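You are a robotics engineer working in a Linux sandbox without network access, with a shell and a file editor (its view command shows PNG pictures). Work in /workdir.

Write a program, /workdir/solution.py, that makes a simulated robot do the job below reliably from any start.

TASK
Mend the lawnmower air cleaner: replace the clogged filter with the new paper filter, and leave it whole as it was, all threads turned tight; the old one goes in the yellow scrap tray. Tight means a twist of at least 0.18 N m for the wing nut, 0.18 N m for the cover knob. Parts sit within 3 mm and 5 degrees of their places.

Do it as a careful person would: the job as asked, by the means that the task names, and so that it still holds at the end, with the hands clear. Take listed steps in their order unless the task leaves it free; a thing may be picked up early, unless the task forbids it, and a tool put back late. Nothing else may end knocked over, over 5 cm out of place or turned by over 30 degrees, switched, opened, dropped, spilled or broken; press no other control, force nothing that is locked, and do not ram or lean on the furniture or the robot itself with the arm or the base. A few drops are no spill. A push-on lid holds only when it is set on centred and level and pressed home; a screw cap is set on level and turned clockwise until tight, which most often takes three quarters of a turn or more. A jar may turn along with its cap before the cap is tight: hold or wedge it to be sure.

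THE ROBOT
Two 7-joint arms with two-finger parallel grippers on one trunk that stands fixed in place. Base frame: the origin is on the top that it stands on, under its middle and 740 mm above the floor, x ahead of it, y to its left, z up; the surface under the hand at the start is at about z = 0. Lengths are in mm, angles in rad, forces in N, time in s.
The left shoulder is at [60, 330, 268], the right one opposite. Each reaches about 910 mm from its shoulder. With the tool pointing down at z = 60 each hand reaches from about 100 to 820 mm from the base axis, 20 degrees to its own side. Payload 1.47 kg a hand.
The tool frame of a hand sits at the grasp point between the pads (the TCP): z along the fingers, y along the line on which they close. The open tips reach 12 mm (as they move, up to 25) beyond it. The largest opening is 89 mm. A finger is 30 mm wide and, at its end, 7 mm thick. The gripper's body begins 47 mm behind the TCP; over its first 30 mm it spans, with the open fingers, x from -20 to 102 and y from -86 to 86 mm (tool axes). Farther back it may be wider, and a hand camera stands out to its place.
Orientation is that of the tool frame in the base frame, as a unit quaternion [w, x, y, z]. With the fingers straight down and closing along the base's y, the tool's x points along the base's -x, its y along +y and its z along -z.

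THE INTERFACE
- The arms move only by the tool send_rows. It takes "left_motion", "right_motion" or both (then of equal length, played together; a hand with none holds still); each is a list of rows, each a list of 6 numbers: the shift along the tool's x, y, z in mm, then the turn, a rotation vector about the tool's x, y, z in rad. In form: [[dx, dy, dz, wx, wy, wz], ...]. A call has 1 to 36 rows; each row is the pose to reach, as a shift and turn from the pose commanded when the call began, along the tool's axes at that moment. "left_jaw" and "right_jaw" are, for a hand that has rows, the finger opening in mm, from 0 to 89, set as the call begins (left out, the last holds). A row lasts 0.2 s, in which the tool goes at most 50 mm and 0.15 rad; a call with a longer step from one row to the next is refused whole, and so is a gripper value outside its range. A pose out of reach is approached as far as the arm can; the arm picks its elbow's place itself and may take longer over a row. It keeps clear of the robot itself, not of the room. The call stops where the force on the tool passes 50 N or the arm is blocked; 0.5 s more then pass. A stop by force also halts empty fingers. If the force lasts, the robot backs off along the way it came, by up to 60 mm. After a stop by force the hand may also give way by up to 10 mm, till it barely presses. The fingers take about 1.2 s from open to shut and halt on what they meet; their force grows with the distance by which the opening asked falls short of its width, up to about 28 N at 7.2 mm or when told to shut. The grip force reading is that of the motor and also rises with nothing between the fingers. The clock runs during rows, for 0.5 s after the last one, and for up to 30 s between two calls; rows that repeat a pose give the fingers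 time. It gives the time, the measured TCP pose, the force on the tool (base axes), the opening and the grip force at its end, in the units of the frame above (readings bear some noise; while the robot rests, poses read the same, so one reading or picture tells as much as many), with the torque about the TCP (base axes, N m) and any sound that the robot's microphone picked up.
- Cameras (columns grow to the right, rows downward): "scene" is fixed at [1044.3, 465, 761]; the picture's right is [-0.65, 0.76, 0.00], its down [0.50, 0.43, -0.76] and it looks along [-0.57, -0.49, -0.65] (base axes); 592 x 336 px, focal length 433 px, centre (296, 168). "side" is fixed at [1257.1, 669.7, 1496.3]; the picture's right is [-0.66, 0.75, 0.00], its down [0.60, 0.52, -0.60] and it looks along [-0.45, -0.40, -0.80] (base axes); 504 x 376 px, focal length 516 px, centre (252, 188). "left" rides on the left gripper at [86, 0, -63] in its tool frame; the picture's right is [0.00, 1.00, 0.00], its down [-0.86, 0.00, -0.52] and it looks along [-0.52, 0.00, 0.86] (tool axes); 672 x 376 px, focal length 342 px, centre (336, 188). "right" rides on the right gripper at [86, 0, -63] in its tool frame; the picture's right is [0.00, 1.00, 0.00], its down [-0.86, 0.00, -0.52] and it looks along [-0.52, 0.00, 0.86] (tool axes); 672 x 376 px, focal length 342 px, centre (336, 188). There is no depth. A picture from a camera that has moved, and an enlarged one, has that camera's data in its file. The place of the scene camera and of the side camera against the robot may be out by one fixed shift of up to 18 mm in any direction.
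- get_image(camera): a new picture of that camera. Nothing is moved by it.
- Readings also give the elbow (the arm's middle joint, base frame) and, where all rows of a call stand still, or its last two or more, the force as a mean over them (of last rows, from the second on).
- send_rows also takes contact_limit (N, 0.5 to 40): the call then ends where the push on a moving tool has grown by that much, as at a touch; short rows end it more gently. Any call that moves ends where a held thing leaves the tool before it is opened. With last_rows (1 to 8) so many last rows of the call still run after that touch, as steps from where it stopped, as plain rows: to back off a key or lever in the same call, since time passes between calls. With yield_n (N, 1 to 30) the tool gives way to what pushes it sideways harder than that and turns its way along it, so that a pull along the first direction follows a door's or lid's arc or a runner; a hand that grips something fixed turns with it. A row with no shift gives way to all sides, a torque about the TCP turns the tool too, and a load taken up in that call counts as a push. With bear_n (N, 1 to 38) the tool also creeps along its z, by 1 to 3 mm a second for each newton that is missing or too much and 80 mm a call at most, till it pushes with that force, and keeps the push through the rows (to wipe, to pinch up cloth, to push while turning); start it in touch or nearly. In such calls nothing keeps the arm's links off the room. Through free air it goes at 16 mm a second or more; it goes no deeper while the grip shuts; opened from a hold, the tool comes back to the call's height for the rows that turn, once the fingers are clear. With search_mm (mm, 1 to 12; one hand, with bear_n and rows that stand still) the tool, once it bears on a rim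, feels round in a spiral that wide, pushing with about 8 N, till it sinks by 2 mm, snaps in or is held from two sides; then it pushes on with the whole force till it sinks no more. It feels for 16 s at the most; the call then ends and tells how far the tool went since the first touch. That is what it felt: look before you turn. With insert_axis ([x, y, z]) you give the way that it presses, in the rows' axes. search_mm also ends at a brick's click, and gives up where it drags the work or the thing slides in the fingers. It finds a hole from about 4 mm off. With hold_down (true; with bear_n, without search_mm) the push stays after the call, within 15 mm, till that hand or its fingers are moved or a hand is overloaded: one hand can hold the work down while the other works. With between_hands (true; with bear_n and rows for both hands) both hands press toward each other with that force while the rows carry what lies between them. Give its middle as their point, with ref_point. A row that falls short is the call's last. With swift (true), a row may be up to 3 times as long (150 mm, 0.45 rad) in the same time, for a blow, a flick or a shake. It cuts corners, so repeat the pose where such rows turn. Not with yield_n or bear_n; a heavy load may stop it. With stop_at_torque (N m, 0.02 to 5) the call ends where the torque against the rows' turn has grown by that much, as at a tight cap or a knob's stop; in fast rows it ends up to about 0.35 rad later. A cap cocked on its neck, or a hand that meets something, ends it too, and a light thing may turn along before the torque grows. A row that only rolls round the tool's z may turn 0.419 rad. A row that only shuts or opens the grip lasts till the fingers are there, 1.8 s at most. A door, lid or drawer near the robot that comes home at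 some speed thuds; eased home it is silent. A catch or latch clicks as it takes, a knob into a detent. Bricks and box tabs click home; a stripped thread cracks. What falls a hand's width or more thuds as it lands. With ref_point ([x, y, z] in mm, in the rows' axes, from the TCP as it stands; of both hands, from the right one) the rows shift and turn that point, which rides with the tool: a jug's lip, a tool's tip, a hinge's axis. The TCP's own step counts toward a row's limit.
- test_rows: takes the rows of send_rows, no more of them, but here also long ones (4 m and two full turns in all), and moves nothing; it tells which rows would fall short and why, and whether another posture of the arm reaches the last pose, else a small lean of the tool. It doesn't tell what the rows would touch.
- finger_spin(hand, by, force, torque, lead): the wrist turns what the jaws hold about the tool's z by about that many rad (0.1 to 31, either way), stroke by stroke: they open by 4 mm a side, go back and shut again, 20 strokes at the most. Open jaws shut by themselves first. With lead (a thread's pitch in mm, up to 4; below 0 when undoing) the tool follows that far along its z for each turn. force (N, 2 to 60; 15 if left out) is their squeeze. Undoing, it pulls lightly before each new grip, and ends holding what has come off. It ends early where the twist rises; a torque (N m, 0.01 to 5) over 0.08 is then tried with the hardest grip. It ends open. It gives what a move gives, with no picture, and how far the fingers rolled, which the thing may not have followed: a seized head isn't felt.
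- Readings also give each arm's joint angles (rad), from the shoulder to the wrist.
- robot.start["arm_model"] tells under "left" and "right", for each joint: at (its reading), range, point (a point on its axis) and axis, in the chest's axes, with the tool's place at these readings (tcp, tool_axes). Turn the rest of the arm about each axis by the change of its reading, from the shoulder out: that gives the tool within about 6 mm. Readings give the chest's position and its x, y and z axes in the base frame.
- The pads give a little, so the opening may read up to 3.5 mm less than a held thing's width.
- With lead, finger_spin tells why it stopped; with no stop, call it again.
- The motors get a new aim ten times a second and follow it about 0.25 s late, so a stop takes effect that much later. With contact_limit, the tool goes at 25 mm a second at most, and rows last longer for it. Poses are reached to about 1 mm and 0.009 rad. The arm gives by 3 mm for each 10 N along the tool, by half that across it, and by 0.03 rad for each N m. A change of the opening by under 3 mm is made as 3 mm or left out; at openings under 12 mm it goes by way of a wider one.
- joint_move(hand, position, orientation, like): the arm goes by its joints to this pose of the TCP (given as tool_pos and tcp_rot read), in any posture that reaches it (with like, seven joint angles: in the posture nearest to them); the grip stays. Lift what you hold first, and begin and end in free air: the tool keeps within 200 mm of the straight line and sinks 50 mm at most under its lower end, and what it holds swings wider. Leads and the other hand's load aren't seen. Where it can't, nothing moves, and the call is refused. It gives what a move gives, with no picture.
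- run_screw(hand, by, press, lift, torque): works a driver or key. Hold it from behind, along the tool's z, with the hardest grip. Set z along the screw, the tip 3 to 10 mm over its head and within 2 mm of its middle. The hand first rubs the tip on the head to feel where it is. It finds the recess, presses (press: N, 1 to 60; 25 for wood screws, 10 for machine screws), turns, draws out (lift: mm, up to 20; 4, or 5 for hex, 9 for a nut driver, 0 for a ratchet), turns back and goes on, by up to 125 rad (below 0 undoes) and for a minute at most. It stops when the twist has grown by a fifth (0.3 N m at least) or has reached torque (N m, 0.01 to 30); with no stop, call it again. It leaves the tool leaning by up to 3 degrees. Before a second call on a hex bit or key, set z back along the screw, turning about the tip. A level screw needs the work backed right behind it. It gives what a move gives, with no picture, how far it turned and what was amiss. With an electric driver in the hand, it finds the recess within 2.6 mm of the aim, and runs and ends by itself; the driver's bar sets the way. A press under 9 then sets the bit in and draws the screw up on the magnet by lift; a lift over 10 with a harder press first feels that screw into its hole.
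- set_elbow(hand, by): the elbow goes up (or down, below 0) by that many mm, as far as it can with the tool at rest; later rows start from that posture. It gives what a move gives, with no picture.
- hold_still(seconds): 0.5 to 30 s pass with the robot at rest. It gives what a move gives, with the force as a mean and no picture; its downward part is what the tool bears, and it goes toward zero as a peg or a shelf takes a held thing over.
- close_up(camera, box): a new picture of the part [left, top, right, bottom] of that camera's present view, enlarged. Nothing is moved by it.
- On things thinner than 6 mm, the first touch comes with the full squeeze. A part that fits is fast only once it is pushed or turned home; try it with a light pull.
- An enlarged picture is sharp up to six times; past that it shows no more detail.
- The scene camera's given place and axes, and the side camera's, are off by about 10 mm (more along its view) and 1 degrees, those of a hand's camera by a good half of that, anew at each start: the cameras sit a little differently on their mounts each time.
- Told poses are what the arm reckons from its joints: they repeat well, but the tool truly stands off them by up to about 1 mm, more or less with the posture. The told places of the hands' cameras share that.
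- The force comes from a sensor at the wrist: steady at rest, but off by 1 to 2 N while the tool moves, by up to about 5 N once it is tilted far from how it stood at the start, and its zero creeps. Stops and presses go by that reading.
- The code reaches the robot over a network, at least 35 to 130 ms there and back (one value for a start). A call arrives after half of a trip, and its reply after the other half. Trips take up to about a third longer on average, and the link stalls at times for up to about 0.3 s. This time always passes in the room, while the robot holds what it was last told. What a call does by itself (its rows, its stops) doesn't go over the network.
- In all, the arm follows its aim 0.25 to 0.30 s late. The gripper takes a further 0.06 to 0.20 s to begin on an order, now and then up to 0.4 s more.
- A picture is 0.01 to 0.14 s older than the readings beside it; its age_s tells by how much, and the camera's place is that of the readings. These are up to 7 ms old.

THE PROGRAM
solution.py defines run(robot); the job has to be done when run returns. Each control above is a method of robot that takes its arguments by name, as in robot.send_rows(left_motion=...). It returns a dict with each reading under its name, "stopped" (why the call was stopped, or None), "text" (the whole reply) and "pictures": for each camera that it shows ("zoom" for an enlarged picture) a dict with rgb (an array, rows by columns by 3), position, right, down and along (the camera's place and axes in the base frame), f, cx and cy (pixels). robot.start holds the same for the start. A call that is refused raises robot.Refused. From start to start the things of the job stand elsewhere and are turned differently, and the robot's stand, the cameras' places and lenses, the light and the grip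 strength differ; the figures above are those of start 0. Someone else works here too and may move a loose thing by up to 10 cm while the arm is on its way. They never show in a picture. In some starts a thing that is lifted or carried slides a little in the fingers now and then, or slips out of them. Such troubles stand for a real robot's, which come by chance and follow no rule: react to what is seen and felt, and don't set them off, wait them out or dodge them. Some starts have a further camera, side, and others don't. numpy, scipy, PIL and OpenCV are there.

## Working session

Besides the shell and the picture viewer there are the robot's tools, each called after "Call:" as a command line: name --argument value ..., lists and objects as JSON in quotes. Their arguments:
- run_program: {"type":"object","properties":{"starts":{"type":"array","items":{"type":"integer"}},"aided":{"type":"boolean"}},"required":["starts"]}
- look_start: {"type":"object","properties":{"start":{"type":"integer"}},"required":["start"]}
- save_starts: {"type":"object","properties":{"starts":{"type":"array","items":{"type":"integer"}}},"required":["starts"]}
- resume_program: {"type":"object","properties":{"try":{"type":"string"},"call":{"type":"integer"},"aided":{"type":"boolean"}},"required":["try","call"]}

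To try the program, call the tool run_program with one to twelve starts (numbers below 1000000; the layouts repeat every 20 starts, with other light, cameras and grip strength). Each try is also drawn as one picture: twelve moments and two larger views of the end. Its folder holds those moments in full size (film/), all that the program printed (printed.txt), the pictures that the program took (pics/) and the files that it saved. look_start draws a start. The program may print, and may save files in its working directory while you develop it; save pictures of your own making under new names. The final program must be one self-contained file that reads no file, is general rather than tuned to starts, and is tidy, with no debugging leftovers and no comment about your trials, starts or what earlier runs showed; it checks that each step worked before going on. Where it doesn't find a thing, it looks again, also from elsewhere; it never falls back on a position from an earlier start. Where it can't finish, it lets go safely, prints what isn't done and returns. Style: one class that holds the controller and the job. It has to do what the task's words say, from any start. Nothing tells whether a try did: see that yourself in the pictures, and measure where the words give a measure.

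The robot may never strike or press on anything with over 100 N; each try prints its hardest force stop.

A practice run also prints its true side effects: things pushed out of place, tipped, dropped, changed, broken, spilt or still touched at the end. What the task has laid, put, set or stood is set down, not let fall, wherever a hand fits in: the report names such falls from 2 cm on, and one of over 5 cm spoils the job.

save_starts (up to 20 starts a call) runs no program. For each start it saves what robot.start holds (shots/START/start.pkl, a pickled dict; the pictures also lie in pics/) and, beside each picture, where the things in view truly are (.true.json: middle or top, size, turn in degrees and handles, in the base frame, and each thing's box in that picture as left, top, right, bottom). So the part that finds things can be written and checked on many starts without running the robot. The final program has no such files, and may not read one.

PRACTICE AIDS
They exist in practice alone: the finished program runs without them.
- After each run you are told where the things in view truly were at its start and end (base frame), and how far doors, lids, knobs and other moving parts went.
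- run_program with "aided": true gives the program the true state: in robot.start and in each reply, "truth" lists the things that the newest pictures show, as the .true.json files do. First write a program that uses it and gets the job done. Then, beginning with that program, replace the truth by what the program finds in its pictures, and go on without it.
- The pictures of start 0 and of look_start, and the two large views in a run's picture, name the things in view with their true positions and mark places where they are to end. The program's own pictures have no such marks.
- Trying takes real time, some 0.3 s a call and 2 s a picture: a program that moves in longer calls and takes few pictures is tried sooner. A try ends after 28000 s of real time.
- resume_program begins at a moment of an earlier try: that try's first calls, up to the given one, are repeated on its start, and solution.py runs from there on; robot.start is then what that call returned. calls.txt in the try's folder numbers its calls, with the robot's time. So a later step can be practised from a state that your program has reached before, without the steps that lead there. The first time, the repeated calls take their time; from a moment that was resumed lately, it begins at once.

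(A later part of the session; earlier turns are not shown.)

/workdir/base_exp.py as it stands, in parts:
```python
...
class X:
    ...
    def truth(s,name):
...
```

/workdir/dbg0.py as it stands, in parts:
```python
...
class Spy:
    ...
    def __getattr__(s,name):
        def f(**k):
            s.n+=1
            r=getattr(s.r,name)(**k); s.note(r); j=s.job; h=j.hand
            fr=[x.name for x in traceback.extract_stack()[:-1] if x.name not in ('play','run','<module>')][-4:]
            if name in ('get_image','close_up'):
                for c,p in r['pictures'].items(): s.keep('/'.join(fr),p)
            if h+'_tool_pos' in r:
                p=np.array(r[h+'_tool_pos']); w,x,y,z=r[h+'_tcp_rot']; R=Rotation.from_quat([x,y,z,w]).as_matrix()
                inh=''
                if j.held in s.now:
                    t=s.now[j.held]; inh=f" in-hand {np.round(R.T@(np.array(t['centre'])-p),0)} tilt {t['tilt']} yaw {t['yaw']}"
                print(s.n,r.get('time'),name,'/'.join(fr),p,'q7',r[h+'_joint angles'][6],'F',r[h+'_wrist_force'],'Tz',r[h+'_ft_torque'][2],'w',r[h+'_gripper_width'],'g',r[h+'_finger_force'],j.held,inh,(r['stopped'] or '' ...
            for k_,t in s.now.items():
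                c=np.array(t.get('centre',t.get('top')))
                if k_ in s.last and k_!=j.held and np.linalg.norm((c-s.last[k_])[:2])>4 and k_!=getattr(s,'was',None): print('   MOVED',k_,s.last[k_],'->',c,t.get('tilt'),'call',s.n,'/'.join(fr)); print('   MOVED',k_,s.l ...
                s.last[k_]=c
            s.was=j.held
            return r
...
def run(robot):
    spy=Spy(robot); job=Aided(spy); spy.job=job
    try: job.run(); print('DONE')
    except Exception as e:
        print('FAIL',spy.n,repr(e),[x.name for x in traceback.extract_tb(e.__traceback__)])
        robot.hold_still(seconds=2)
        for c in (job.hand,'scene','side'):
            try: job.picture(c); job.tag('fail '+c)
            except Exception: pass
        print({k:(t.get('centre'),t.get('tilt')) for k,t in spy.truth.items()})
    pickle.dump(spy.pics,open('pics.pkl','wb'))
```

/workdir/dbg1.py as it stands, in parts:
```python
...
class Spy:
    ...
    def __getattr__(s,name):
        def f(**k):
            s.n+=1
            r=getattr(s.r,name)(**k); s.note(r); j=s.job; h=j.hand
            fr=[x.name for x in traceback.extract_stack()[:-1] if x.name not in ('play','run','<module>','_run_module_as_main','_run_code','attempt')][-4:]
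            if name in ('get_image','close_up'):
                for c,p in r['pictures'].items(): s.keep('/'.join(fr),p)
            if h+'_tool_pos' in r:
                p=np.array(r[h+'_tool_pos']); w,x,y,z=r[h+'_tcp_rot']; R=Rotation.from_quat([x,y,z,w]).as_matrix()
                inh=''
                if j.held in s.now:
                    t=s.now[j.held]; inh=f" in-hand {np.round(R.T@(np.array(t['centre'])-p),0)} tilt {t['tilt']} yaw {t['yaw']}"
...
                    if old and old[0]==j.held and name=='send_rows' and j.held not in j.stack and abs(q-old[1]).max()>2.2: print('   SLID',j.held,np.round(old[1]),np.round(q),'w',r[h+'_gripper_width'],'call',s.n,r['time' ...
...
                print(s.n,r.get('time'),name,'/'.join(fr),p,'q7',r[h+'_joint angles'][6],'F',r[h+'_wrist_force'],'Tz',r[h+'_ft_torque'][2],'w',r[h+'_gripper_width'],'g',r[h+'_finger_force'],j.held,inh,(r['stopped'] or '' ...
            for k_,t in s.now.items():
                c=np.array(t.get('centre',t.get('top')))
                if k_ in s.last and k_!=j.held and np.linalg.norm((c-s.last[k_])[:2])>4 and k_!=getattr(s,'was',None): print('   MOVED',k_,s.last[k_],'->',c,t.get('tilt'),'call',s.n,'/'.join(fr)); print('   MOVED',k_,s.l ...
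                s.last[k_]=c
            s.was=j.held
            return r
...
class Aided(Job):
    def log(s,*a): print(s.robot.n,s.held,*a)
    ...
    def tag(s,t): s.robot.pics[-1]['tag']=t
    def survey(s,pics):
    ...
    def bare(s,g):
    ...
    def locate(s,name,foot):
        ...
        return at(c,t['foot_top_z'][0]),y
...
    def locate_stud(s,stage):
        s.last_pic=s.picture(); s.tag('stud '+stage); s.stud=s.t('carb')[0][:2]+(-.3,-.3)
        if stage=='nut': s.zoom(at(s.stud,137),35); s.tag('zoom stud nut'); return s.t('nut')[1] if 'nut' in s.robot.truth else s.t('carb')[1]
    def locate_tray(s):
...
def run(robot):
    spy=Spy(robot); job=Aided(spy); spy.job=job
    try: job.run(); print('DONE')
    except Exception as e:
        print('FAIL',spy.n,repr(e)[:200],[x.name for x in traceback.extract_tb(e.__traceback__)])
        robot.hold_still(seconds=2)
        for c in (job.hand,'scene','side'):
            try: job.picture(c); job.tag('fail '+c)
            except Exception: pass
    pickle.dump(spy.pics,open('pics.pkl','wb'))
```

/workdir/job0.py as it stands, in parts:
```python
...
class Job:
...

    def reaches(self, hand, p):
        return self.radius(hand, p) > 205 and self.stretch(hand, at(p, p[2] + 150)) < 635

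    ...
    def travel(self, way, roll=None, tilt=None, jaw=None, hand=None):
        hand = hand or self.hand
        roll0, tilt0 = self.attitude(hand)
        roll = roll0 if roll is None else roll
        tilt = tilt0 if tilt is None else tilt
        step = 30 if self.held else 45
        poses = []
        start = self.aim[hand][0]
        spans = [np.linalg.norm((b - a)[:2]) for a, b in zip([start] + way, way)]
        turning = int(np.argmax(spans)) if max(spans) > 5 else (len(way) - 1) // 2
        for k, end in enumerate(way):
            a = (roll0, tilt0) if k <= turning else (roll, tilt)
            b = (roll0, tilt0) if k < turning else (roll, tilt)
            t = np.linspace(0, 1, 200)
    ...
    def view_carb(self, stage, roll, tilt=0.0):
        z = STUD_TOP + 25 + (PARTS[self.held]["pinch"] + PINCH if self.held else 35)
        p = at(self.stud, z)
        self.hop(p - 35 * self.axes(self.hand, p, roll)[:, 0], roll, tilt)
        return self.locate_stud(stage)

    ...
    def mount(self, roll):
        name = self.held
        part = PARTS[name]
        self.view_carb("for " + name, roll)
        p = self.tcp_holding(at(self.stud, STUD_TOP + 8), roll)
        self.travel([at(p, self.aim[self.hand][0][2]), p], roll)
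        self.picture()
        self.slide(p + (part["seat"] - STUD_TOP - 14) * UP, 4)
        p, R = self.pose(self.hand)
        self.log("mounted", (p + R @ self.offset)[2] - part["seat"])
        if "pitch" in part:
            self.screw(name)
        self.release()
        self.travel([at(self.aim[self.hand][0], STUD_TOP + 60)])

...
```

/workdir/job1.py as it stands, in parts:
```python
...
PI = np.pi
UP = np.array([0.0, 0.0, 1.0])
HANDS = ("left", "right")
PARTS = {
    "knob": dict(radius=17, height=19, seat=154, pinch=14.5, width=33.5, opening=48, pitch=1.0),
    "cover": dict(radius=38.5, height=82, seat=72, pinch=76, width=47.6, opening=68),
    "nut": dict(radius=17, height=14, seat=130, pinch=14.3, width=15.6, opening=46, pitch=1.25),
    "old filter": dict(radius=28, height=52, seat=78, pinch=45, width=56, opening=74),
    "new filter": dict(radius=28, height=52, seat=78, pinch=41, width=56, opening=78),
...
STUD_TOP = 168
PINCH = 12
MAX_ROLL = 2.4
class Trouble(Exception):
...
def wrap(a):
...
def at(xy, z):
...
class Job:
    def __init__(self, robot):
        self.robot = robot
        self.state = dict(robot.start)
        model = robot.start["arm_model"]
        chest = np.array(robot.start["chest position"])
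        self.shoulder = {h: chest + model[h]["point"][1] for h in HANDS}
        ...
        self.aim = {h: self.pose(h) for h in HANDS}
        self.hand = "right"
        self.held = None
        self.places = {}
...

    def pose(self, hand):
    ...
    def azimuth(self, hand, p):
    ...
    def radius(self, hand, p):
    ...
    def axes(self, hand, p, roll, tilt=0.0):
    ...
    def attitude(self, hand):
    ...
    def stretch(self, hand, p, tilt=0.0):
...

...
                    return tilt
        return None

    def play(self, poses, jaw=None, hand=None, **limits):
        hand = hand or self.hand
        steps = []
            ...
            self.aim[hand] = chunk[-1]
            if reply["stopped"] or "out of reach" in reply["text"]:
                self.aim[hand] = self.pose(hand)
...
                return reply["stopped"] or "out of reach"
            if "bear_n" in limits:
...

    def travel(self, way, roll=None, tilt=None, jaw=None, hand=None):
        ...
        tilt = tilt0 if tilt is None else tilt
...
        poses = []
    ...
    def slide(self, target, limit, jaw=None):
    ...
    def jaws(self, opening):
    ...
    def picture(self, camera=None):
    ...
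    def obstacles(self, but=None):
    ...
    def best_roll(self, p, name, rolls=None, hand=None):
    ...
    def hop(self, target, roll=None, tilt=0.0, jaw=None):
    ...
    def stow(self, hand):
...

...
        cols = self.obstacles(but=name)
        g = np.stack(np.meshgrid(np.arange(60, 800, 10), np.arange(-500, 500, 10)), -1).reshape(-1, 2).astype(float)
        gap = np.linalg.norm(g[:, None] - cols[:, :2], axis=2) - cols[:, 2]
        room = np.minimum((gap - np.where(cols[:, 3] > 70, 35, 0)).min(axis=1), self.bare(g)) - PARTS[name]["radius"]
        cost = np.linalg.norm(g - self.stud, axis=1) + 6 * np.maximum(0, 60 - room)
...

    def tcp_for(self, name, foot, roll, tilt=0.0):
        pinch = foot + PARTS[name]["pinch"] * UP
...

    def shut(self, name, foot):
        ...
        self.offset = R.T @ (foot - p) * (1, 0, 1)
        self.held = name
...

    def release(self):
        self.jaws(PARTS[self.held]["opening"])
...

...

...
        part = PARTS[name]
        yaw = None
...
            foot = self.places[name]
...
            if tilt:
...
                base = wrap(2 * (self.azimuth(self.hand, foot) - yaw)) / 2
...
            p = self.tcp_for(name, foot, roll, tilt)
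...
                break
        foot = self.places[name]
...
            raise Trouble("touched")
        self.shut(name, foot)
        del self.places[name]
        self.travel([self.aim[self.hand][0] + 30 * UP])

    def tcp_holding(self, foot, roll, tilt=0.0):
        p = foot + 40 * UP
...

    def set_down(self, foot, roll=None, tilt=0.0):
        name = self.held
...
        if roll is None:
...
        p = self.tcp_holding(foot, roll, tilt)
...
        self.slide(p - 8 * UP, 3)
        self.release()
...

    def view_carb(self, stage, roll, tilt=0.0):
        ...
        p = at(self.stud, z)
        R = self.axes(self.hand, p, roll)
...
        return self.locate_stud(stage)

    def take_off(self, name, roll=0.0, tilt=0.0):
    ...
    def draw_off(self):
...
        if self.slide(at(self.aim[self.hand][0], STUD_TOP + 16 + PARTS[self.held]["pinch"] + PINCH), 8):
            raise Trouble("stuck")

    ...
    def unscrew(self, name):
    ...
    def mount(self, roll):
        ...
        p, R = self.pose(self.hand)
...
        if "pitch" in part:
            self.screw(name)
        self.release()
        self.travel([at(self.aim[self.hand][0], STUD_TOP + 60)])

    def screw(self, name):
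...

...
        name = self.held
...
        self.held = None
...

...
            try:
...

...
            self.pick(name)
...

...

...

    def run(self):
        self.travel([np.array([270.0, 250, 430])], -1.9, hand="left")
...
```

```bash
cd /workdir && python3 - <<'EOF'
s=open('job0.py').read()
i=s.index('    def reaches(self'); j=s.index('    def play(self')
s=s[:i]+'''    def lean_for(self, hand, p):
        if self.radius(hand, p) > 200:
            for tilt in (0, 0.15, 0.3, 0.45, 0.6):
                if self.stretch(hand, p, tilt) < 630:
                    return tilt
        return None

'''+s[j:]
s=s.replace("step = 30 if self.held else 45","step = 20 if self.held else 45")
s=s.replace('''            if reply["stopped"] or "out of reach" in reply["text"]:
                self.aim[hand] = self.pose(hand)
''','''            if reply["stopped"] or "out of reach" in reply["text"]:
                self.aim[hand] = self.pose(hand)
                if "left the tool" in reply["text"]:
                    raise Trouble(f"the {self.held} slipped out")
''')
s=s.replace("self.places = {}","self.places = {}\n        self.stack = ['old filter', 'nut', 'cover', 'knob']")
i=s.index('    def free_spot(self'); j=s.index('    def tcp_for(self')
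s=s[:i]+'''    def free_spot(self, name, hands=()):
        cols = self.obstacles(but=name)
        g = np.stack(np.meshgrid(np.arange(60, 800, 10), np.arange(-500, 500, 10)), -1).reshape(-1, 2).astype(float)
        gap = np.linalg.norm(g[:, None] - cols[:, :2], axis=2) - cols[:, 2]
        room = np.minimum((gap - np.where(cols[:, 3] > 70, 35, 0)).min(axis=1), self.bare(g)) - PARTS[name]["radius"]
        cost = np.linalg.norm(g - self.stud, axis=1) + 6 * np.maximum(0, 60 - room)
        for hand in {self.hand, *hands}:
            r = self.radius(hand, g.T)
            cost += 5 * np.maximum(0, np.maximum(280 - r, r - 590))
        return at(g[np.argmin(cost)], 0)

'''+s[j:]
i=s.index('    def pick(self'); j=s.index('    def tcp_holding(self')
s=s[:i]+'''    def use(self, hand):
        if hand != self.hand:
            self.stow(self.hand)
            self.hand = hand

    def pick(self, name, tilt=0.0):
        part = PARTS[name]
        yaw = None
        for k in range(5):
            foot = self.places[name]
            rolls = None
            if tilt:
                rolls = [0.0]
            elif name == "nut" and yaw is not None:
                base = wrap(2 * (self.azimuth(self.hand, foot) - yaw)) / 2
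                rolls = [r for r in (base - PI, base, base + PI) if abs(r) < MAX_ROLL]
            roll = self.best_roll(self.tcp_for(name, foot, 0), name, rolls)
            p = self.tcp_for(name, foot, roll, tilt)
            self.hop(at(p, foot[2] + part["height"] + 42), roll, tilt, part["opening"])
            known = name != "nut" or yaw is not None
            self.places[name], yaw = self.locate(name, foot)
            if known and np.linalg.norm(self.places[name] - foot) < 3:
                break
        foot = self.places[name]
        if self.slide(self.tcp_for(name, foot, roll, tilt), 6):
            raise Trouble("touched")
        self.shut(name, foot)
        del self.places[name]
        self.travel([self.aim[self.hand][0] + 30 * UP])

'''+s[j:]
s=s.replace('''        if roll is None:
            roll = self.best_roll(self.tcp_holding(foot, 0), name)
        p = self.tcp_holding(foot, roll, tilt)
        self.hop(p + 20 * UP, roll, tilt)
        self.slide(p - 8 * UP, 3)''','''        tilt = self.grip_tilt
        if roll is None:
            roll = 0.0 if tilt else self.best_roll(self.tcp_holding(foot, 0), name)
        p = self.tcp_holding(foot, roll, tilt)
        self.hop(p + 25 * UP, roll, tilt)
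        self.picture(); self.tag("over spot")
        self.slide(p - 8 * UP, 3)''')
s=s.replace('''        self.held = name

''','''        self.held = name
        self.grip_tilt = round(self.attitude(self.hand)[1] / 0.05) * 0.05

''')
s=s.replace('''self.hop(p - 35 * self.axes(self.hand, p, roll)[:, 0], roll, tilt)''','''R = self.axes(self.hand, p, roll)
        aside = min((-1, 1), key=lambda s: abs(self.radius(self.hand, p + s * R[:, 1]) - 400))
        self.hop(p - 15 * R[:, 0] + (aside * (PARTS[self.held]["radius"] + 35) * R[:, 1] if self.held else 0), roll, tilt)''')
s=s.replace('''        if self.slide(at(self.aim[self.hand][0], STUD_TOP + 16''','''        self.stack.remove(self.held)
        self.places.pop(self.held, None)
        if self.slide(at(self.aim[self.hand][0], STUD_TOP + 16''')
s=s.replace('''        self.log("mounted", (p + R @ self.offset)[2] - part["seat"])
        if "pitch" in part:
            self.screw(name)
''','''        high = (p + R @ self.offset)[2] - part["seat"]
        self.log("mounted", high)
        if high > (10 if name == "nut" else 8 if name == "knob" else 4):
            raise Trouble("not seated")
        self.stack.append(name)
        if "pitch" in part:
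            self.screw(name)
''')
i=s.index('    def run(self')
s=s[:i]+'''    def recover(self):
        name = self.held
        width = self.jaws(0) if name else 0
        if name and abs(width - PARTS[name]["width"]) < 4 and name not in self.stack:
            self.slide(at(self.aim[self.hand][0], max(self.aim[self.hand][0][2], STUD_TOP + 16 + PARTS[name]["pinch"] + PINCH)), 8)
            return self.set_down(self.free_spot(name))
        self.held = None
        self.jaws(min(89, self.state[self.hand + "_gripper_width"] + 20))
        p = self.aim[self.hand][0]
        self.travel([at(p, max(p[2], 260))], jaw=None)
        if name and name not in self.stack:
            self.places[name] = at(p, 0)
            self.jaws(89)
            self.find(name)

    def attempt(self, step, name):
        for _ in range(4):
            try:
                return step(name)
            except Trouble as trouble:
                self.log("trouble", name, trouble)
                self.recover()
        raise RuntimeError(name)

    def acquire(self, name, tilt=0.0):
        if name in self.stack:
            self.use(self.main)
            return self.unscrew(name) if "pitch" in PARTS[name] else self.take_off(name, 0.0, tilt)
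        if self.lean_for(self.hand, self.places[name] + 100 * UP) != 0:
            hand = self.hand
            self.use(HANDS[hand == "left"])
            self.pick(name)
            self.set_down(self.free_spot(name, HANDS))
            self.use(hand)
        self.pick(name, tilt)

    def remove(self, name):
        self.use(self.main)
        self.acquire(name)
        self.set_down(self.free_spot(name))

    def tray_spot(self, hand):
        out = self.tray[:2] - self.shoulder[hand][:2]
        return at(self.tray[:2] + out * np.clip(208 / np.linalg.norm(out) - 1, 0, 0.14), 4)

    def scrap(self, name):
        self.use(self.main)
        if self.lean_for(self.hand, self.tray_spot(self.hand) + 160 * UP) is None:
            if name in self.stack:
                self.acquire(name)
                self.set_down(self.free_spot(name, HANDS))
            self.use(HANDS[self.main == "left"])
        tilt = self.lean_for(self.hand, self.tray_spot(self.hand) + 160 * UP)
        self.acquire(name, tilt)
        roll = 0.0 if tilt else self.best_roll(self.tray_spot(self.hand) + 60 * UP, name)
        self.hop(self.tcp_holding(at(self.tray_spot(self.hand), 90), roll, tilt), roll, tilt)
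        self.locate_tray()
        self.set_down(self.tray_spot(self.hand), roll)

    def fit(self, name):
        self.use(self.main)
        if name in self.stack:
            self.remove(name)
        self.acquire(name)
        self.mount(-2.2 if "pitch" in PARTS[name] else 0.0)

    def run(self):
        self.travel([np.array([270.0, 250, 430])], -1.9, hand="left")
        self.travel([np.array([270.0, -250, 430])], 1.9, hand="right")
        self.survey([self.picture(h) for h in HANDS])
        def cost(h):
            leans = [self.lean_for(h, p) for p in (at(self.stud, 290), self.places["new filter"] + 100 * UP, self.tray_spot(h) + 160 * UP)]
            return 1000 * (leans[0] != 0) + 300 * (leans[1] != 0) + (300 if leans[2] is None else 200 * leans[2]) + 0.3 * abs(self.radius(h, self.stud) - 420)
        self.main = self.hand = min(HANDS, key=cost)
        self.stow(HANDS[self.hand == "left"])
        for roll, z, back, aside in ((1.8, 240, 0, 0), (0.6, 235, 10, 45), (-0.6, 295, 10, -70), (-1.8, 235, 0, -30)):
            p = at(self.stud, z)
            R = self.axes(self.hand, p, roll)
            self.hop(p - back * R[:, 0] + aside * R[:, 1], roll)
            self.locate_stud("calib")
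        for name in ("knob", "cover", "nut"):
            self.attempt(self.remove, name)
        self.attempt(self.scrap, "old filter")
        for name in ("new filter", "nut", "cover", "knob"):
            self.attempt(self.fit, name)
        self.view_carb("done", 0.0)
'''
open('job1.py','w').write(s)
d=open('dbg0.py').read()
d=d.replace("if x.name not in ('play','run','<module>')","if x.name not in ('play','run','<module>','_run_module_as_main','_run_code','attempt')")
d=d.replace('''{t['yaw']}"
''','''{t['yaw']}"
                    q=np.append(R.T@(np.array(t['centre'])-p),t['tilt']); old=s.last.get('inhand')
                    if old and old[0]==j.held and name=='send_rows' and j.held not in j.stack and abs(q-old[1]).max()>2.2: print('   SLID',j.held,np.round(old[1]),np.round(q),'w',r[h+'_gripper_width'],'call',s.n,r['time'],'/'.join(fr))
                    s.last['inhand']=(j.held,q)
                elif not j.held: s.last['inhand']=None
''')
d=d.replace("    def locate_stud(s,stage):",'''    def find(s,name):
        s.robot.hold_still(seconds=2); s.picture(); s.tag('find '+name); s.picture('scene'); s.tag('find scene '+name)
        c,y,t=s.t(name); print('   LANDED',name,t['centre'],'tilt',t['tilt'],t['foot_top_z'],'seen',name in s.robot.now,'hand',s.aim[s.hand][0].round(),'stud',s.stud)
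        if t['tilt']>8 and not (name.endswith('filter') and t['tilt']>172):
            s.hop(at(c,c[2]+130),0.0); s.picture(); s.tag('tipped '+name); raise RuntimeError('tipped')
        if np.linalg.norm(c[:2]-s.stud)<6: s.stack.append(name); del s.places[name]
        else: s.places[name]=at(c,t['foot_top_z'][0])
    def locate_stud(s,stage):''')
d=d.replace("s.tag('stud '+stage);","s.tag('stud '+stage);").replace("if stage=='nut':","if stage=='nut':")
d=d.replace("print('FAIL',spy.n,repr(e)","print('FAIL',spy.n,repr(e)[:200]")
d=d.replace("        print({k:(t.get('centre'),t.get('tilt')) for k,t in spy.truth.items()})\n","")
open('dbg1.py','w').write(d)
EOF
cat job1.py dbg1.py > solution.py && python3 -c "import ast;ast.parse(open('solution.py').read())"
```

```text
(no output)
```

Call:
run_program --starts '[0,1,3,4,6,8,9,11,13,14,15,17]' --aided true

```text
start 0: the program ran to its end; ended at 495 s after 216 calls; force stops 0; side effects: none; picture: runs/017_start0/film.png
truly, at the start (base frame, mm): mower carburettor middle [591.0, -50.0, 84.0], turned 177.0 degrees; paper filter middle [389.0, 72.0, 26.0], turned -1.0 degrees; air filter cover middle [591.0, -50.0, 113.0], turned 177.0 degrees; cover knob middle [591.0, -50.0, 163.0], turned 177.0 degrees; yellow scrap tray top [820.0, -108.0, 4.0], turned 180.0 degrees; leaflet middle [600.0, -311.0, 133.0], turned -178.0 degrees
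truly, at the end (base frame, mm): mower carburettor middle [591.0, -50.0, 84.0], turned 177.0 degrees; paper filter middle [591.0, -50.0, 104.0], turned -1.0 degrees; air filter cover middle [592.0, -51.0, 113.0], turned -69.0 degrees; wing nut middle [591.0, -50.0, 137.0], turned -38.0 degrees; cover knob middle [391.0, -79.0, 10.0], turned 32.0 degrees; clogged filter middle [821.0, -108.0, 30.0], turned 165.0 degrees; yellow scrap tray top [820.0, -108.0, 4.0], turned 180.0 degrees; leaflet middle [600.0, -311.0, 133.0], turned -178.0 degrees
139 new filter mounted 0.10186663914936389
155 nut mounted 7.600265477450762
157 nut pull True
195 nut tight 10 0.44
207 cover mounted 0.19888605612958088
210 None trouble knob stopped in row 18 (right hand): the arm was blocked (forearm on something outside); the commanded pose is now the measured one
FAIL 212 Trouble('stopped in row 1 (right hand): the arm was blocked; the commanded pose is now the measured one') ['run', 'run', 'attempt', 'recover', 'travel']

start 1: the program ran to its end; ended at 18 s after 10 calls; force stops 0; side effects: none; picture: runs/017_start1/film.png
truly, at the start (base frame, mm): mower carburettor middle [357.0, 60.0, 84.0], turned -88.0 degrees; paper filter middle [386.0, -177.0, 26.0], turned -145.0 degrees; air filter cover middle [357.0, 60.0, 113.0], turned -88.0 degrees; cover knob middle [357.0, 60.0, 163.0], turned -88.0 degrees; yellow scrap tray top [458.0, 270.0, 4.0], turned -90.0 degrees
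truly, at the end (base frame, mm): mower carburettor middle [357.0, 60.0, 84.0], turned -88.0 degrees; paper filter middle [386.0, -177.0, 26.0], turned -145.0 degrees; air filter cover middle [357.0, 60.0, 113.0], turned -88.0 degrees; cover knob middle [357.0, 60.0, 163.0], turned -88.0 degrees; yellow scrap tray top [458.0, 270.0, 4.0], turned -90.0 degrees; pliers middle [148.0, 250.0, 8.0], turned -92.0 degrees
FAIL 6 KeyError('leaflet') ['run', 'run', 'survey', 't']

start 3: the program ran to its end; ended at 19 s after 10 calls; force stops 0; side effects: none; picture: runs/017_start3/film.png
truly, at the start (base frame, mm): mower carburettor middle [427.0, 38.0, 84.0], turned -110.0 degrees; paper filter middle [487.0, -269.0, 26.0], turned -158.0 degrees; air filter cover middle [427.0, 38.0, 113.0], turned -110.0 degrees; cover knob middle [427.0, 38.0, 163.0], turned -110.0 degrees; yellow scrap tray top [458.0, 270.0, 4.0], turned -90.0 degrees; yellow scrap tray middle [458.0, 270.0, 18.0], turned -90.0 degrees; pliers middle [148.0, 250.0, 8.0], turned -92.0 degrees
truly, at the end (base frame, mm): mower carburettor middle [427.0, 38.0, 84.0], turned -110.0 degrees; paper filter middle [487.0, -269.0, 26.0], turned -158.0 degrees; air filter cover middle [427.0, 38.0, 113.0], turned -110.0 degrees; cover knob middle [427.0, 38.0, 163.0], turned -110.0 degrees; yellow scrap tray top [458.0, 270.0, 4.0], turned -90.0 degrees; pliers middle [148.0, 250.0, 8.0], turned -92.0 degrees
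FAIL 6 KeyError('leaflet') ['run', 'run', 'survey', 't']

start 4: the program ran to its end; ended at 304 s after 120 calls; force stops 0; side effects: ac nut is still touched; picture: runs/017_start4/film.png
truly, at the start (base frame, mm): mower carburettor middle [213.0, -43.0, 84.0], turned -93.0 degrees; paper filter middle [316.0, -229.0, 26.0], turned -40.0 degrees; air filter cover middle [213.0, -43.0, 113.0], turned -93.0 degrees; cover knob middle [213.0, -43.0, 163.0], turned -93.0 degrees; yellow scrap tray top [358.0, 170.0, 4.0], turned -90.0 degrees; leaflet middle [560.0, 113.0, 133.0], turned -93.0 degrees; yellow scrap tray middle [358.0, 170.0, 18.0], turned -90.0 degrees
truly, at the end (base frame, mm): mower carburettor middle [213.0, -43.0, 84.0], turned -92.0 degrees; paper filter middle [316.0, -229.0, 26.0], turned -40.0 degrees; air filter cover middle [220.0, -230.0, 41.0], turned 4.0 degrees; wing nut middle [100.0, -121.0, 196.0], turned -106.0 degrees; cover knob middle [380.0, -151.0, 10.0], turned 128.0 degrees; clogged filter middle [213.0, -43.0, 104.0], turned -92.0 degrees; yellow scrap tray top [358.0, 170.0, 4.0], turned -90.0 degrees; pliers middle [48.0, 150.0, 8.0], turned -92.0 degrees; yellow scrap tray middle [358.0, 170.0, 18.0], turned -90.0 degrees
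113 nut trouble nut out of reach
FAIL 116 Trouble('out of reach') ['run', 'run', 'attempt', 'recover', 'set_down', 'hop', 'travel']

start 6: the program ran to its end; ended at 374 s after 157 calls; force stops 0; side effects: none; picture: runs/017_start6/film.png
truly, at the start (base frame, mm): mower carburettor middle [612.0, 73.0, 84.0], turned 180.0 degrees; paper filter middle [444.0, 65.0, 26.0], turned -142.0 degrees; air filter cover middle [612.0, 73.0, 113.0], turned 180.0 degrees; cover knob middle [612.0, 73.0, 163.0], turned 180.0 degrees; yellow scrap tray top [820.0, -108.0, 4.0], turned 180.0 degrees; leaflet middle [560.0, -316.0, 133.0], turned -172.0 degrees
truly, at the end (base frame, mm): mower carburettor middle [612.0, 73.0, 84.0], turned 180.0 degrees; paper filter middle [444.0, 65.0, 26.0], turned -142.0 degrees; air filter cover middle [561.0, 289.0, 41.0], turned -57.0 degrees; wing nut middle [450.0, -49.0, 7.0], turned 48.0 degrees; cover knob middle [440.0, 180.0, 10.0], turned 31.0 degrees; clogged filter middle [820.0, -108.0, 30.0], turned 21.0 degrees; yellow scrap tray top [820.0, -108.0, 4.0], turned 180.0 degrees; yellow scrap tray middle [820.0, -108.0, 18.0], turned 180.0 degrees; leaflet middle [560.0, -316.0, 133.0], turned -172.0 degrees; pliers middle [800.0, 202.0, 8.0], turned 178.0 degrees
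142 None trouble new filter out of reach
145 None trouble new filter out of reach
148 None trouble new filter out of reach
151 None trouble new filter out of reach
FAIL 153 RuntimeError('new filter') ['run', 'run', 'attempt']

start 8: the program ran to its end; ended at 187 s after 73 calls; force stops 0; side effects: none; picture: runs/017_start8/film.png
truly, at the start (base frame, mm): mower carburettor middle [337.0, -6.0, 84.0], turned -144.0 degrees; paper filter middle [189.0, -177.0, 26.0], turned -164.0 degrees; air filter cover middle [337.0, -6.0, 113.0], turned -144.0 degrees; cover knob middle [337.0, -6.0, 163.0], turned -144.0 degrees; yellow scrap tray top [515.0, 150.0, 4.0], turned -135.0 degrees; leaflet middle [586.0, -74.0, 133.0], turned -138.0 degrees; yellow scrap tray middle [515.0, 150.0, 18.0], turned -135.0 degrees
truly, at the end (base frame, mm): mower carburettor middle [337.0, -6.0, 84.0], turned -144.0 degrees; paper filter middle [189.0, -177.0, 26.0], turned -164.0 degrees; air filter cover middle [748.0, 224.0, 39.0], turned -82.0 degrees; cover knob middle [340.0, 200.0, 10.0], turned -164.0 degrees; clogged filter middle [337.0, -6.0, 104.0], turned -144.0 degrees; yellow scrap tray top [515.0, 150.0, 4.0], turned -135.0 degrees; yellow scrap tray middle [515.0, 150.0, 18.0], turned -135.0 degrees; leaflet middle [586.0, -74.0, 133.0], turned -138.0 degrees
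   SLID cover [-1. -0. 47.  0.] [-64. 192. 210. 139.] w 19.9 call 61 173.2 remove/set_down/hop/travel
61 cover trouble cover the cover slipped out
   SLID cover [-64. 192. 210. 139.] [-123.  261.  219.   90.] w 0.0 call 62 174.0 recover/jaws
   LANDED cover [748.0, 224.0, 39.0] tilt 90 [-15.0, 92.0] seen True hand [459. 331. 260.] stud [336.7  -6.3]
FAIL 69 Trouble('out of reach') ['run', 'run', 'attempt', 'recover', 'find', 'hop', 'travel']

start 9: the program ran to its end; ended at 651 s after 287 calls; force stops 0; side effects: none; picture: runs/017_start9/film.png
truly, at the start (base frame, mm): mower carburettor middle [248.0, -37.0, 84.0], turned -100.0 degrees; paper filter middle [359.0, -242.0, 26.0], turned 120.0 degrees; air filter cover middle [248.0, -37.0, 113.0], turned -100.0 degrees; cover knob middle [248.0, -37.0, 163.0], turned -100.0 degrees; yellow scrap tray top [358.0, 170.0, 4.0], turned -90.0 degrees; leaflet middle [555.0, -86.0, 133.0], turned -92.0 degrees; yellow scrap tray middle [358.0, 170.0, 18.0], turned -90.0 degrees
truly, at the end (base frame, mm): mower carburettor middle [248.0, -37.0, 84.0], turned -100.0 degrees; paper filter middle [248.0, -37.0, 104.0], turned -138.0 degrees; air filter cover middle [248.0, -37.0, 113.0], turned -99.0 degrees; wing nut middle [248.0, -37.0, 137.0], turned 29.0 degrees; cover knob middle [248.0, -37.0, 164.0], turned -113.0 degrees; clogged filter middle [358.0, 170.0, 30.0], turned -77.0 degrees; yellow scrap tray top [358.0, 170.0, 4.0], turned -90.0 degrees; yellow scrap tray middle [358.0, 170.0, 18.0], turned -90.0 degrees; leaflet middle [555.0, -86.0, 133.0], turned -92.0 degrees; pliers middle [48.0, 150.0, 8.0], turned -92.0 degrees
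140 new filter mounted 0.403351321016288
156 nut mounted 7.602039817013264
158 nut pull True
208 nut tight 10 0.39
220 cover mounted -0.09935717000379896
232 knob mounted 13.90064001149625
232 knob trouble knob not seated
250 knob mounted 4.60160543120179
252 knob pull True
283 knob tight 7 0.47
DONE

start 11: the program ran to its end; ended at 472 s after 206 calls; force stops 0; side effects: none; picture: runs/017_start11/film.png
truly, at the start (base frame, mm): mower carburettor middle [153.0, -97.0, 84.0], turned -105.0 degrees; paper filter middle [283.0, -300.0, 26.0], turned 61.0 degrees; air filter cover middle [153.0, -97.0, 113.0], turned -105.0 degrees; cover knob middle [153.0, -97.0, 163.0], turned -105.0 degrees; yellow scrap tray top [258.0, 220.0, 4.0], turned -90.0 degrees; leaflet middle [485.0, 45.0, 133.0], turned -97.0 degrees
truly, at the end (base frame, mm): mower carburettor middle [153.0, -97.0, 84.0], turned -105.0 degrees; paper filter middle [310.0, -20.0, 26.0], turned -9.0 degrees; air filter cover middle [210.0, 78.0, 41.0], turned 40.0 degrees; wing nut middle [301.0, -211.0, 7.0], turned -96.0 degrees; cover knob middle [291.0, 48.0, 10.0], turned -40.0 degrees; clogged filter middle [258.0, 221.0, 30.0], turned -67.0 degrees; leaflet middle [485.0, 45.0, 133.0], turned -97.0 degrees; yellow scrap tray middle [258.0, 220.0, 18.0], turned -90.0 degrees
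140 new filter mounted 13.698138928746403
140 new filter trouble new filter not seated
158 new filter mounted 40.600063065171724
158 new filter trouble new filter not seated
176 new filter mounted 13.900207609698043
176 new filter trouble new filter not seated
194 new filter mounted 12.10117656066987
194 new filter trouble new filter not seated
FAIL 202 RuntimeError('new filter') ['run', 'run', 'attempt']

start 13: the program ran to its end; ended at 180 s after 72 calls; force stops 0; side effects: none; picture: runs/017_start13/film.png
truly, at the start (base frame, mm): mower carburettor middle [188.0, -48.0, 84.0], turned -90.0 degrees; paper filter middle [191.0, -267.0, 26.0], turned 30.0 degrees; air filter cover middle [188.0, -48.0, 113.0], turned -90.0 degrees; cover knob middle [188.0, -48.0, 163.0], turned -90.0 degrees; yellow scrap tray top [208.0, 220.0, 4.0], turned -90.0 degrees; leaflet middle [453.0, 74.0, 133.0], turned -89.0 degrees; yellow scrap tray middle [208.0, 220.0, 18.0], turned -90.0 degrees
truly, at the end (base frame, mm): mower carburettor middle [188.0, -48.0, 84.0], turned -90.0 degrees; paper filter middle [191.0, -267.0, 26.0], turned 30.0 degrees; air filter cover middle [80.0, 45.0, 38.0], turned 108.0 degrees; wing nut middle [188.0, -48.0, 137.0], turned -90.0 degrees; cover knob middle [299.0, -209.0, 10.0], turned 48.0 degrees; clogged filter middle [188.0, -48.0, 104.0], turned -90.0 degrees; yellow scrap tray top [208.0, 220.0, 4.0], turned -90.0 degrees; yellow scrap tray middle [208.0, 220.0, 18.0], turned -90.0 degrees; pliers middle [-102.0, 200.0, 8.0], turned -92.0 degrees; leaflet middle [453.0, 74.0, 133.0], turned -89.0 degrees
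   SLID cover [-0. -0. 47.  0.] [211. -26. 220. 103.] w 16.0 call 59 164.6 remove/set_down/hop/travel
59 cover trouble cover the cover slipped out
   SLID cover [211. -26. 220. 103.] [217.  20. 233.  90.] w 0.0 call 60 165.5 recover/jaws
   LANDED cover [80.0, 45.0, 38.0] tilt 90 [-7.0, 83.0] seen True hand [290. 101. 271.] stud [187.7 -48.3]
FAIL 68 RuntimeError('tipped') ['run', 'run', 'attempt', 'recover', 'find']

start 14: the program ran to its end; ended at 586 s after 256 calls; force stops 0; side effects: none; picture: runs/017_start14/film.png
truly, at the start (base frame, mm): mower carburettor middle [198.0, 15.0, 84.0], turned -101.0 degrees; paper filter middle [169.0, -169.0, 26.0], turned -51.0 degrees; air filter cover middle [198.0, 15.0, 113.0], turned -101.0 degrees; cover knob middle [198.0, 15.0, 163.0], turned -101.0 degrees; yellow scrap tray top [258.0, 220.0, 4.0], turned -90.0 degrees; yellow scrap tray middle [258.0, 220.0, 18.0], turned -90.0 degrees; leaflet middle [504.0, 34.0, 133.0], turned -89.0 degrees
truly, at the end (base frame, mm): mower carburettor middle [198.0, 15.0, 84.0], turned -101.0 degrees; paper filter middle [197.0, 15.0, 104.0], turned -154.0 degrees; air filter cover middle [198.0, 14.0, 113.0], turned 72.0 degrees; wing nut middle [198.0, 15.0, 137.0], turned 46.0 degrees; cover knob middle [198.0, 15.0, 164.0], turned 119.0 degrees; clogged filter middle [259.0, 220.0, 30.0], turned -64.0 degrees; yellow scrap tray top [258.0, 220.0, 4.0], turned -90.0 degrees; yellow scrap tray middle [258.0, 220.0, 18.0], turned -90.0 degrees; leaflet middle [504.0, 34.0, 133.0], turned -89.0 degrees; pliers middle [-52.0, 200.0, 8.0], turned -92.0 degrees
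   SLID cover [ 0. -1. 48.  0.] [ 0.  0. 53.  0.] w 47.2 call 59 162.9 remove/set_down/hop/travel
140 new filter mounted -0.0008370792128573612
156 nut mounted 7.601180354256371
158 nut pull True
195 nut tight 10 0.38
207 cover mounted 0.0002479022014512111
219 knob mounted 4.604165456175963
221 knob pull True
252 knob tight 7 0.39
DONE

start 15: the program ran to its end; ended at 592 s after 262 calls; force stops 0; side effects: none; picture: runs/017_start15/film.png
truly, at the start (base frame, mm): mower carburettor middle [301.0, 45.0, 84.0], turned -149.0 degrees; paper filter middle [222.0, -199.0, 26.0], turned -179.0 degrees; air filter cover middle [301.0, 45.0, 113.0], turned -149.0 degrees; cover knob middle [301.0, 45.0, 163.0], turned -149.0 degrees; yellow scrap tray top [515.0, 150.0, 4.0], turned -135.0 degrees; leaflet middle [592.0, -81.0, 133.0], turned -140.0 degrees
truly, at the end (base frame, mm): mower carburettor middle [301.0, 45.0, 84.0], turned -149.0 degrees; paper filter middle [301.0, 45.0, 104.0], turned -161.0 degrees; air filter cover middle [300.0, 45.0, 113.0], turned -149.0 degrees; wing nut middle [301.0, 45.0, 137.0], turned -18.0 degrees; cover knob middle [301.0, 45.0, 164.0], turned 46.0 degrees; clogged filter middle [516.0, 150.0, 30.0], turned -160.0 degrees; yellow scrap tray top [515.0, 150.0, 4.0], turned -135.0 degrees; yellow scrap tray middle [515.0, 150.0, 18.0], turned -135.0 degrees; leaflet middle [592.0, -81.0, 133.0], turned -140.0 degrees; pliers middle [282.0, 355.0, 8.0], turned -137.0 degrees
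140 new filter mounted 0.0016130819813611197
156 nut mounted 7.403103196997392
158 nut pull True
204 nut tight 10 0.4
216 cover mounted 0.0025744845440272
228 knob mounted 4.907193788704262
230 knob pull True
258 knob tight 7 0.44
DONE

start 17: the program ran to its end; ended at 297 s after 118 calls; force stops 0; side effects: ac nut is still touched; picture: runs/017_start17/film.png
truly, at the start (base frame, mm): mower carburettor middle [240.0, -51.0, 84.0], turned -101.0 degrees; paper filter middle [388.0, -162.0, 26.0], turned -119.0 degrees; air filter cover middle [240.0, -51.0, 113.0], turned -101.0 degrees; cover knob middle [240.0, -51.0, 163.0], turned -101.0 degrees; yellow scrap tray top [358.0, 170.0, 4.0], turned -90.0 degrees; leaflet middle [595.0, -64.0, 133.0], turned -93.0 degrees; yellow scrap tray middle [358.0, 170.0, 18.0], turned -90.0 degrees
truly, at the end (base frame, mm): mower carburettor middle [241.0, -51.0, 84.0], turned -101.0 degrees; paper filter middle [388.0, -162.0, 26.0], turned -119.0 degrees; air filter cover middle [221.0, -240.0, 41.0], turned 16.0 degrees; wing nut middle [116.0, -130.0, 196.0], turned -119.0 degrees; cover knob middle [421.0, 21.0, 10.0], turned 4.0 degrees; clogged filter middle [241.0, -51.0, 104.0], turned -101.0 degrees; yellow scrap tray top [358.0, 170.0, 4.0], turned -90.0 degrees; pliers middle [48.0, 150.0, 8.0], turned -92.0 degrees; yellow scrap tray middle [358.0, 170.0, 18.0], turned -90.0 degrees
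   SLID knob [ 1.  1. 18.  0.] [-0. -1. 18.  0.] w 32.9 call 48 141.8 remove/set_down/hop/travel
111 nut trouble nut out of reach
FAIL 114 Trouble('out of reach') ['run', 'run', 'attempt', 'recover', 'set_down', 'hop', 'travel']
```

```bash
cd /workdir; for s in 0 4 6; do echo "== $s"; tail -12 runs/017_start$s/trace.txt | cut -c1-420; done; echo == 11; grep -E "mount/" runs/017_start11/trace.txt | cut -c1-200
```

```text
== 0
198 464.9 send_rows acquire/pick/hop/travel [289.7 -20.1 122.9] q7 0.799 F [0.2, -0.3, 0.2] Tz 0.0 w 68.4 g 0.0 None   
200 467.2 send_rows fit/acquire/pick/slide [291.3 -20.4  87.8] q7 0.794 F [0.2, -0.3, 0.0] Tz 0.0 w 68.4 g 0.1 None   
201 469.1 send_rows acquire/pick/shut/jaws [291.3 -20.5  87.7] q7 0.794 F [0.5, -0.1, 0.0] Tz 0.01 w 47.5 g 27.9 None   
202 470.4 send_rows fit/acquire/pick/travel [290.9 -20.3 117.9] q7 0.824 F [0.1, -0.5, -0.9] Tz -0.01 w 47.5 g 27.4 cover  in-hand [-1. -1. 47.] tilt 0 yaw -135.0  
203 475.8 send_rows mount/view_carb/hop/travel [542.6   7.6 280.8] q7 -0.344 F [0.0, 0.0, -0.8] Tz -0.01 w 47.5 g 26.8 cover  in-hand [-0.  1. 47.] tilt 0 yaw -62.0  
205 477.7 send_rows fit/mount/travel [591.2 -50.1 264.4] q7 -0.361 F [0.1, -0.2, -1.1] Tz 0.0 w 47.5 g 27.1 cover  in-hand [ 0.  0. 46.] tilt 1 yaw -69.0  
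207 483.2 send_rows fit/mount/slide [591.7 -50.1 159.9] q7 -0.424 F [0.0, 0.2, 0.4] Tz 0.0 w 47.5 g 27.9 cover  in-hand [-0.  1. 47.] tilt 0 yaw -69.0 stopped in row 23 (right hand): the force on the tool changed by as much as was asked; the commanded pose now lies on the row's line, as far along as  
208 484.4 send_rows fit/mount/release/jaws [591.7 -50.1 159.9] q7 -0.424 F [0.0, 0.0, -0.1] Tz 0.0 w 68.0 g 0.0 cover  in-hand [-0.  1. 47.] tilt 0 yaw -69.0  
209 485.8 send_rows fit/mount/travel [591.6 -50.2 227.6] q7 -0.384 F [0.1, -0.1, -0.4] Tz 0.0 w 68.0 g 0.0 None   
210 489.9 send_rows acquire/pick/hop/travel [403.  -76.8 227.9] q7 -1.81 F [0.3, 0.0, -0.4] Tz 0.01 w 47.9 g 0.0 None  stopped in row 18 (right hand): the arm was blocked (forearm on something outside); the commanded pose is now the measured one ['the right forearm leant on something, up to 27 N', 'stops so far: 1']
211 491.1 send_rows recover/jaws [402.8 -76.9 227.8] q7 -1.808 F [0.4, 0.0, -0.3] Tz 0.0 w 68.0 g 0.0 None   ['the right forearm leant on something, up to 14 N', 'stops so far: 1']
212 492.1 send_rows recover/travel [400.9 -75.7 239.7] q7 -1.796 F [0.5, 0.1, -0.4] Tz -0.01 w 68.0 g 0.1 None  stopped in row 1 (right hand): the arm was blocked; the commanded pose is now the measured one ['the right forearm leant on something, up to 54 N', 'hardest press of base, trunk or arm so far: 51 N', 'stops so far: 2']
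== 4
105 278.2 send_rows remove/acquire/unscrew [212.4 -43.2 163.3] q7 -1.655 F [-0.2, -0.3, -0.4] Tz 0.01 w 46.0 g 0.0 None   
106 279.9 send_rows acquire/unscrew/shut/jaws [212.6 -42.9 163.1] q7 -1.653 F [-0.2, -0.1, -0.2] Tz 0.04 w 15.2 g 28.2 None   
107 283.0 send_rows remove/acquire/unscrew [213.4 -42.6 163.7] q7 1.407 F [2.8, -0.4, -4.2] Tz -0.02 w 15.2 g 27.7 nut  in-hand [-1.  0. 20.] tilt 0 yaw -176.0  
108 286.4 send_rows remove/acquire/unscrew [212.8 -43.3 163. ] q7 -1.655 F [-0.1, -0.3, -0.4] Tz 0.01 w 46.0 g 0.1 None   
109 288.1 send_rows acquire/unscrew/shut/jaws [212.7 -43.  162.9] q7 -1.651 F [-0.7, 1.2, -0.2] Tz 0.04 w 15.2 g 27.7 None   
110 291.2 send_rows remove/acquire/unscrew [213.2 -43.3 165.6] q7 1.407 F [-0.5, -0.3, -0.7] Tz 0.01 w 15.2 g 27.8 nut  in-hand [-0. -0. 19.] tilt 0 yaw 3.0  
111 292.2 send_rows remove/acquire/unscrew/slide [213.2 -43.4 173.1] q7 1.398 F [0.0, -0.3, -0.6] Tz 0.02 w 15.2 g 27.8 nut  in-hand [-0. -0. 19.] tilt 0 yaw 3.0  
112 294.5 send_rows acquire/unscrew/draw_off/slide [212.8 -43.3 210.6] q7 1.368 F [-0.2, -0.7, -0.7] Tz 0.01 w 15.2 g 27.6 nut  in-hand [-1. -1. 19.] tilt 0 yaw 3.0  
113 298.5 send_rows remove/set_down/hop/travel [  99.8 -122.2  214.7] q7 -0.066 F [-0.1, -0.2, -0.6] Tz 0.01 w 15.2 g 28.5 nut  in-hand [-0. -0. 19.] tilt 0 yaw -106.0  ['left hand out of reach, approached as far as the arm can: row 16 (row 16: the arm would meet the other arm; short by 4.0 mm and 0.052 rad)']
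114 299.4 send_rows recover/jaws [ 100.3 -122.   214.6] q7 -0.065 F [-0.1, -0.4, -0.6] Tz 0.01 w 15.2 g 28.4 nut  in-hand [-1.  0. 19.] tilt 0 yaw -106.0  
115 300.2 send_rows recover/slide [ 100.3 -122.   214.6] q7 -0.065 F [-0.1, -0.4, -0.4] Tz 0.01 w 15.2 g 27.7 nut  in-hand [-1.  0. 19.] tilt 0 yaw -106.0  
116 301.2 send_rows recover/set_down/hop/travel [ 100.3 -122.   214.6] q7 -0.065 F [0.0, -0.3, -0.6] Tz 0.01 w 15.2 g 28.0 nut  in-hand [-1.  0. 19.] tilt 0 yaw -106.0  ['left hand out of reach, approached as far as the arm can: row 1 (row 1: the arm would meet the other arm; short by 5.0 mm and 0.07 rad)']
== 6
142 360.8 send_rows fit/use/stow/travel [ 813.7 -109.8  299.9] q7 -0.026 F [-0.4, -0.4, 0.7] Tz 0.05 w 88.7 g 0.0 None   ['right hand out of reach, approached as far as the arm can: row 5 (row 5: the arm is stretched; short by 34.0 mm and 0.0 rad)']
143 361.7 send_rows recover/jaws [ 813.5 -109.6  300.2] q7 -0.026 F [-0.3, 0.1, 0.7] Tz -0.01 w 88.7 g 0.2 None   
144 362.7 send_rows recover/travel [ 813.5 -109.8  300.3] q7 -0.024 F [-0.1, 0.1, 0.7] Tz 0.0 w 88.7 g 0.1 None   
145 363.5 send_rows fit/use/stow/travel [ 812.6 -110.4  303.8] q7 -0.021 F [-0.2, 0.1, 0.6] Tz 0.0 w 88.7 g 0.0 None   ['right hand out of reach, approached as far as the arm can: row 1 (row 1: the arm is stretched; short by 13.0 mm and 0.0 rad)']
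146 364.5 send_rows recover/jaws [ 812.4 -110.2  304.1] q7 -0.021 F [0.0, 0.1, 0.7] Tz 0.0 w 88.7 g 0.1 None   
147 365.5 send_rows recover/travel [ 812.4 -110.2  304.1] q7 -0.021 F [0.0, 0.1, 0.7] Tz 0.0 w 88.7 g 0.0 None   
148 366.5 send_rows fit/use/stow/travel [ 810.6 -110.5  311.7] q7 -0.016 F [-0.2, 0.0, 0.8] Tz 0.01 w 88.7 g 0.1 None   ['right hand out of reach, approached as far as the arm can: row 1 (row 1: the arm is stretched; short by 9.0 mm and 0.0 rad)']
149 367.4 send_rows recover/jaws [ 810.6 -110.4  311.2] q7 -0.016 F [-0.2, 0.0, 0.7] Tz 0.01 w 88.7 g 0.1 None   
150 368.2 send_rows recover/travel [ 810.1 -110.7  311.2] q7 -0.012 F [-0.2, 0.1, 0.6] Tz 0.0 w 88.7 g 0.0 None   
151 369.1 send_rows fit/use/stow/travel [ 809.4 -110.9  315.2] q7 -0.01 F [-0.2, -0.2, 0.8] Tz 0.02 w 88.7 g 0.1 None   ['right hand out of reach, approached as far as the arm can: row 1 (row 1: the arm is stretched; short by 19.0 mm and 0.0 rad)']
152 369.9 send_rows recover/jaws [ 809.4 -110.8  314.8] q7 -0.01 F [-0.3, -0.3, 0.8] Tz 0.02 w 88.7 g 0.0 None   
153 370.8 send_rows recover/travel [ 809.4 -111.   314.9] q7 -0.009 F [-0.1, -0.4, 0.6] Tz 0.04 w 88.7 g 0.0 None   
== 11
136 341.4 send_rows mount/view_carb/hop/travel [211.3 -69.1 244.8] q7 -0.066 F [-0.3, -1.0, -0.5] Tz -0.02 w 56.0 g 27.3 new filter  in-hand [ 1. -0. 26.] tilt 0 yaw 108.0  
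138 343.5 send_rows fit/mount/travel [151.8 -97.3 228. ] q7 -0.054 F [-0.3, -0.6, -0.7] Tz 0.0 w 56.0 g 27.1 new filter  in-hand [ 1. -1. 26.] tilt 0 yaw 99.0  
140 348.0 send_rows fit/mount/slide [152.4 -97.8 144.1] q7 0.007 F [-0.2, -0.8, -0.6] Tz -0.01 w 56.0 g 27.6 new filter  in-hand [ 1. -0. 26.] tilt 1 yaw 99.0 stopped in row 19 (left hand): the force 
154 376.8 send_rows mount/view_carb/hop/travel [211.3 -68.5 246.4] q7 -0.089 F [0.1, -0.6, -0.4] Tz -0.01 w 55.6 g 27.3 new filter  in-hand [ 2. -0. 26.] tilt 0 yaw 103.0  
156 378.9 send_rows fit/mount/travel [152.5 -98.3 228.6] q7 -0.065 F [0.0, -0.6, -0.9] Tz -0.02 w 55.6 g 27.6 new filter  in-hand [ 2. -0. 27.] tilt 0 yaw 95.0  
158 382.4 send_rows fit/mount/slide [153.2 -97.2 171.4] q7 -0.028 F [-0.1, -1.0, -0.4] Tz -0.02 w 55.6 g 27.7 new filter  in-hand [ 2. -0. 26.] tilt 0 yaw 95.0 stopped in row 14 (left hand): the force
172 410.3 send_rows mount/view_carb/hop/travel [211.1 -69.1 245.1] q7 -0.091 F [-0.2, -0.4, -0.8] Tz -0.01 w 55.2 g 27.1 new filter  in-hand [ 2. -0. 26.] tilt 0 yaw 103.0  
174 412.4 send_rows fit/mount/travel [152.5 -97.6 228.7] q7 -0.077 F [-0.2, -1.1, -0.3] Tz -0.02 w 55.2 g 27.6 new filter  in-hand [ 1. -0. 27.] tilt 1 yaw 94.0  
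176 417.0 send_rows fit/mount/slide [152.5 -96.8 144.5] q7 -0.002 F [-0.2, -0.8, -0.6] Tz -0.02 w 55.2 g 27.1 new filter  in-hand [ 2. -0. 27.] tilt 1 yaw 94.0 stopped in row 19 (left hand): the force
190 445.8 send_rows mount/view_carb/hop/travel [211.6 -68.4 246.8] q7 -0.105 F [0.0, -0.3, -0.9] Tz -0.02 w 55.2 g 27.6 new filter  in-hand [ 2. -1. 27.] tilt 0 yaw 102.0  
192 447.8 send_rows fit/mount/travel [151.9 -96.6 229.1] q7 -0.089 F [0.0, -0.6, -1.1] Tz -0.02 w 55.2 g 27.2 new filter  in-hand [ 2. -1. 26.] tilt 0 yaw 93.0  
194 452.4 send_rows fit/mount/slide [152.4 -95.8 142.8] q7 -0.005 F [-0.3, -0.2, -0.8] Tz -0.02 w 55.2 g 27.4 new filter  in-hand [ 2. -0. 27.] tilt 0 yaw 93.0 stopped in row 19 (left hand): the force
```

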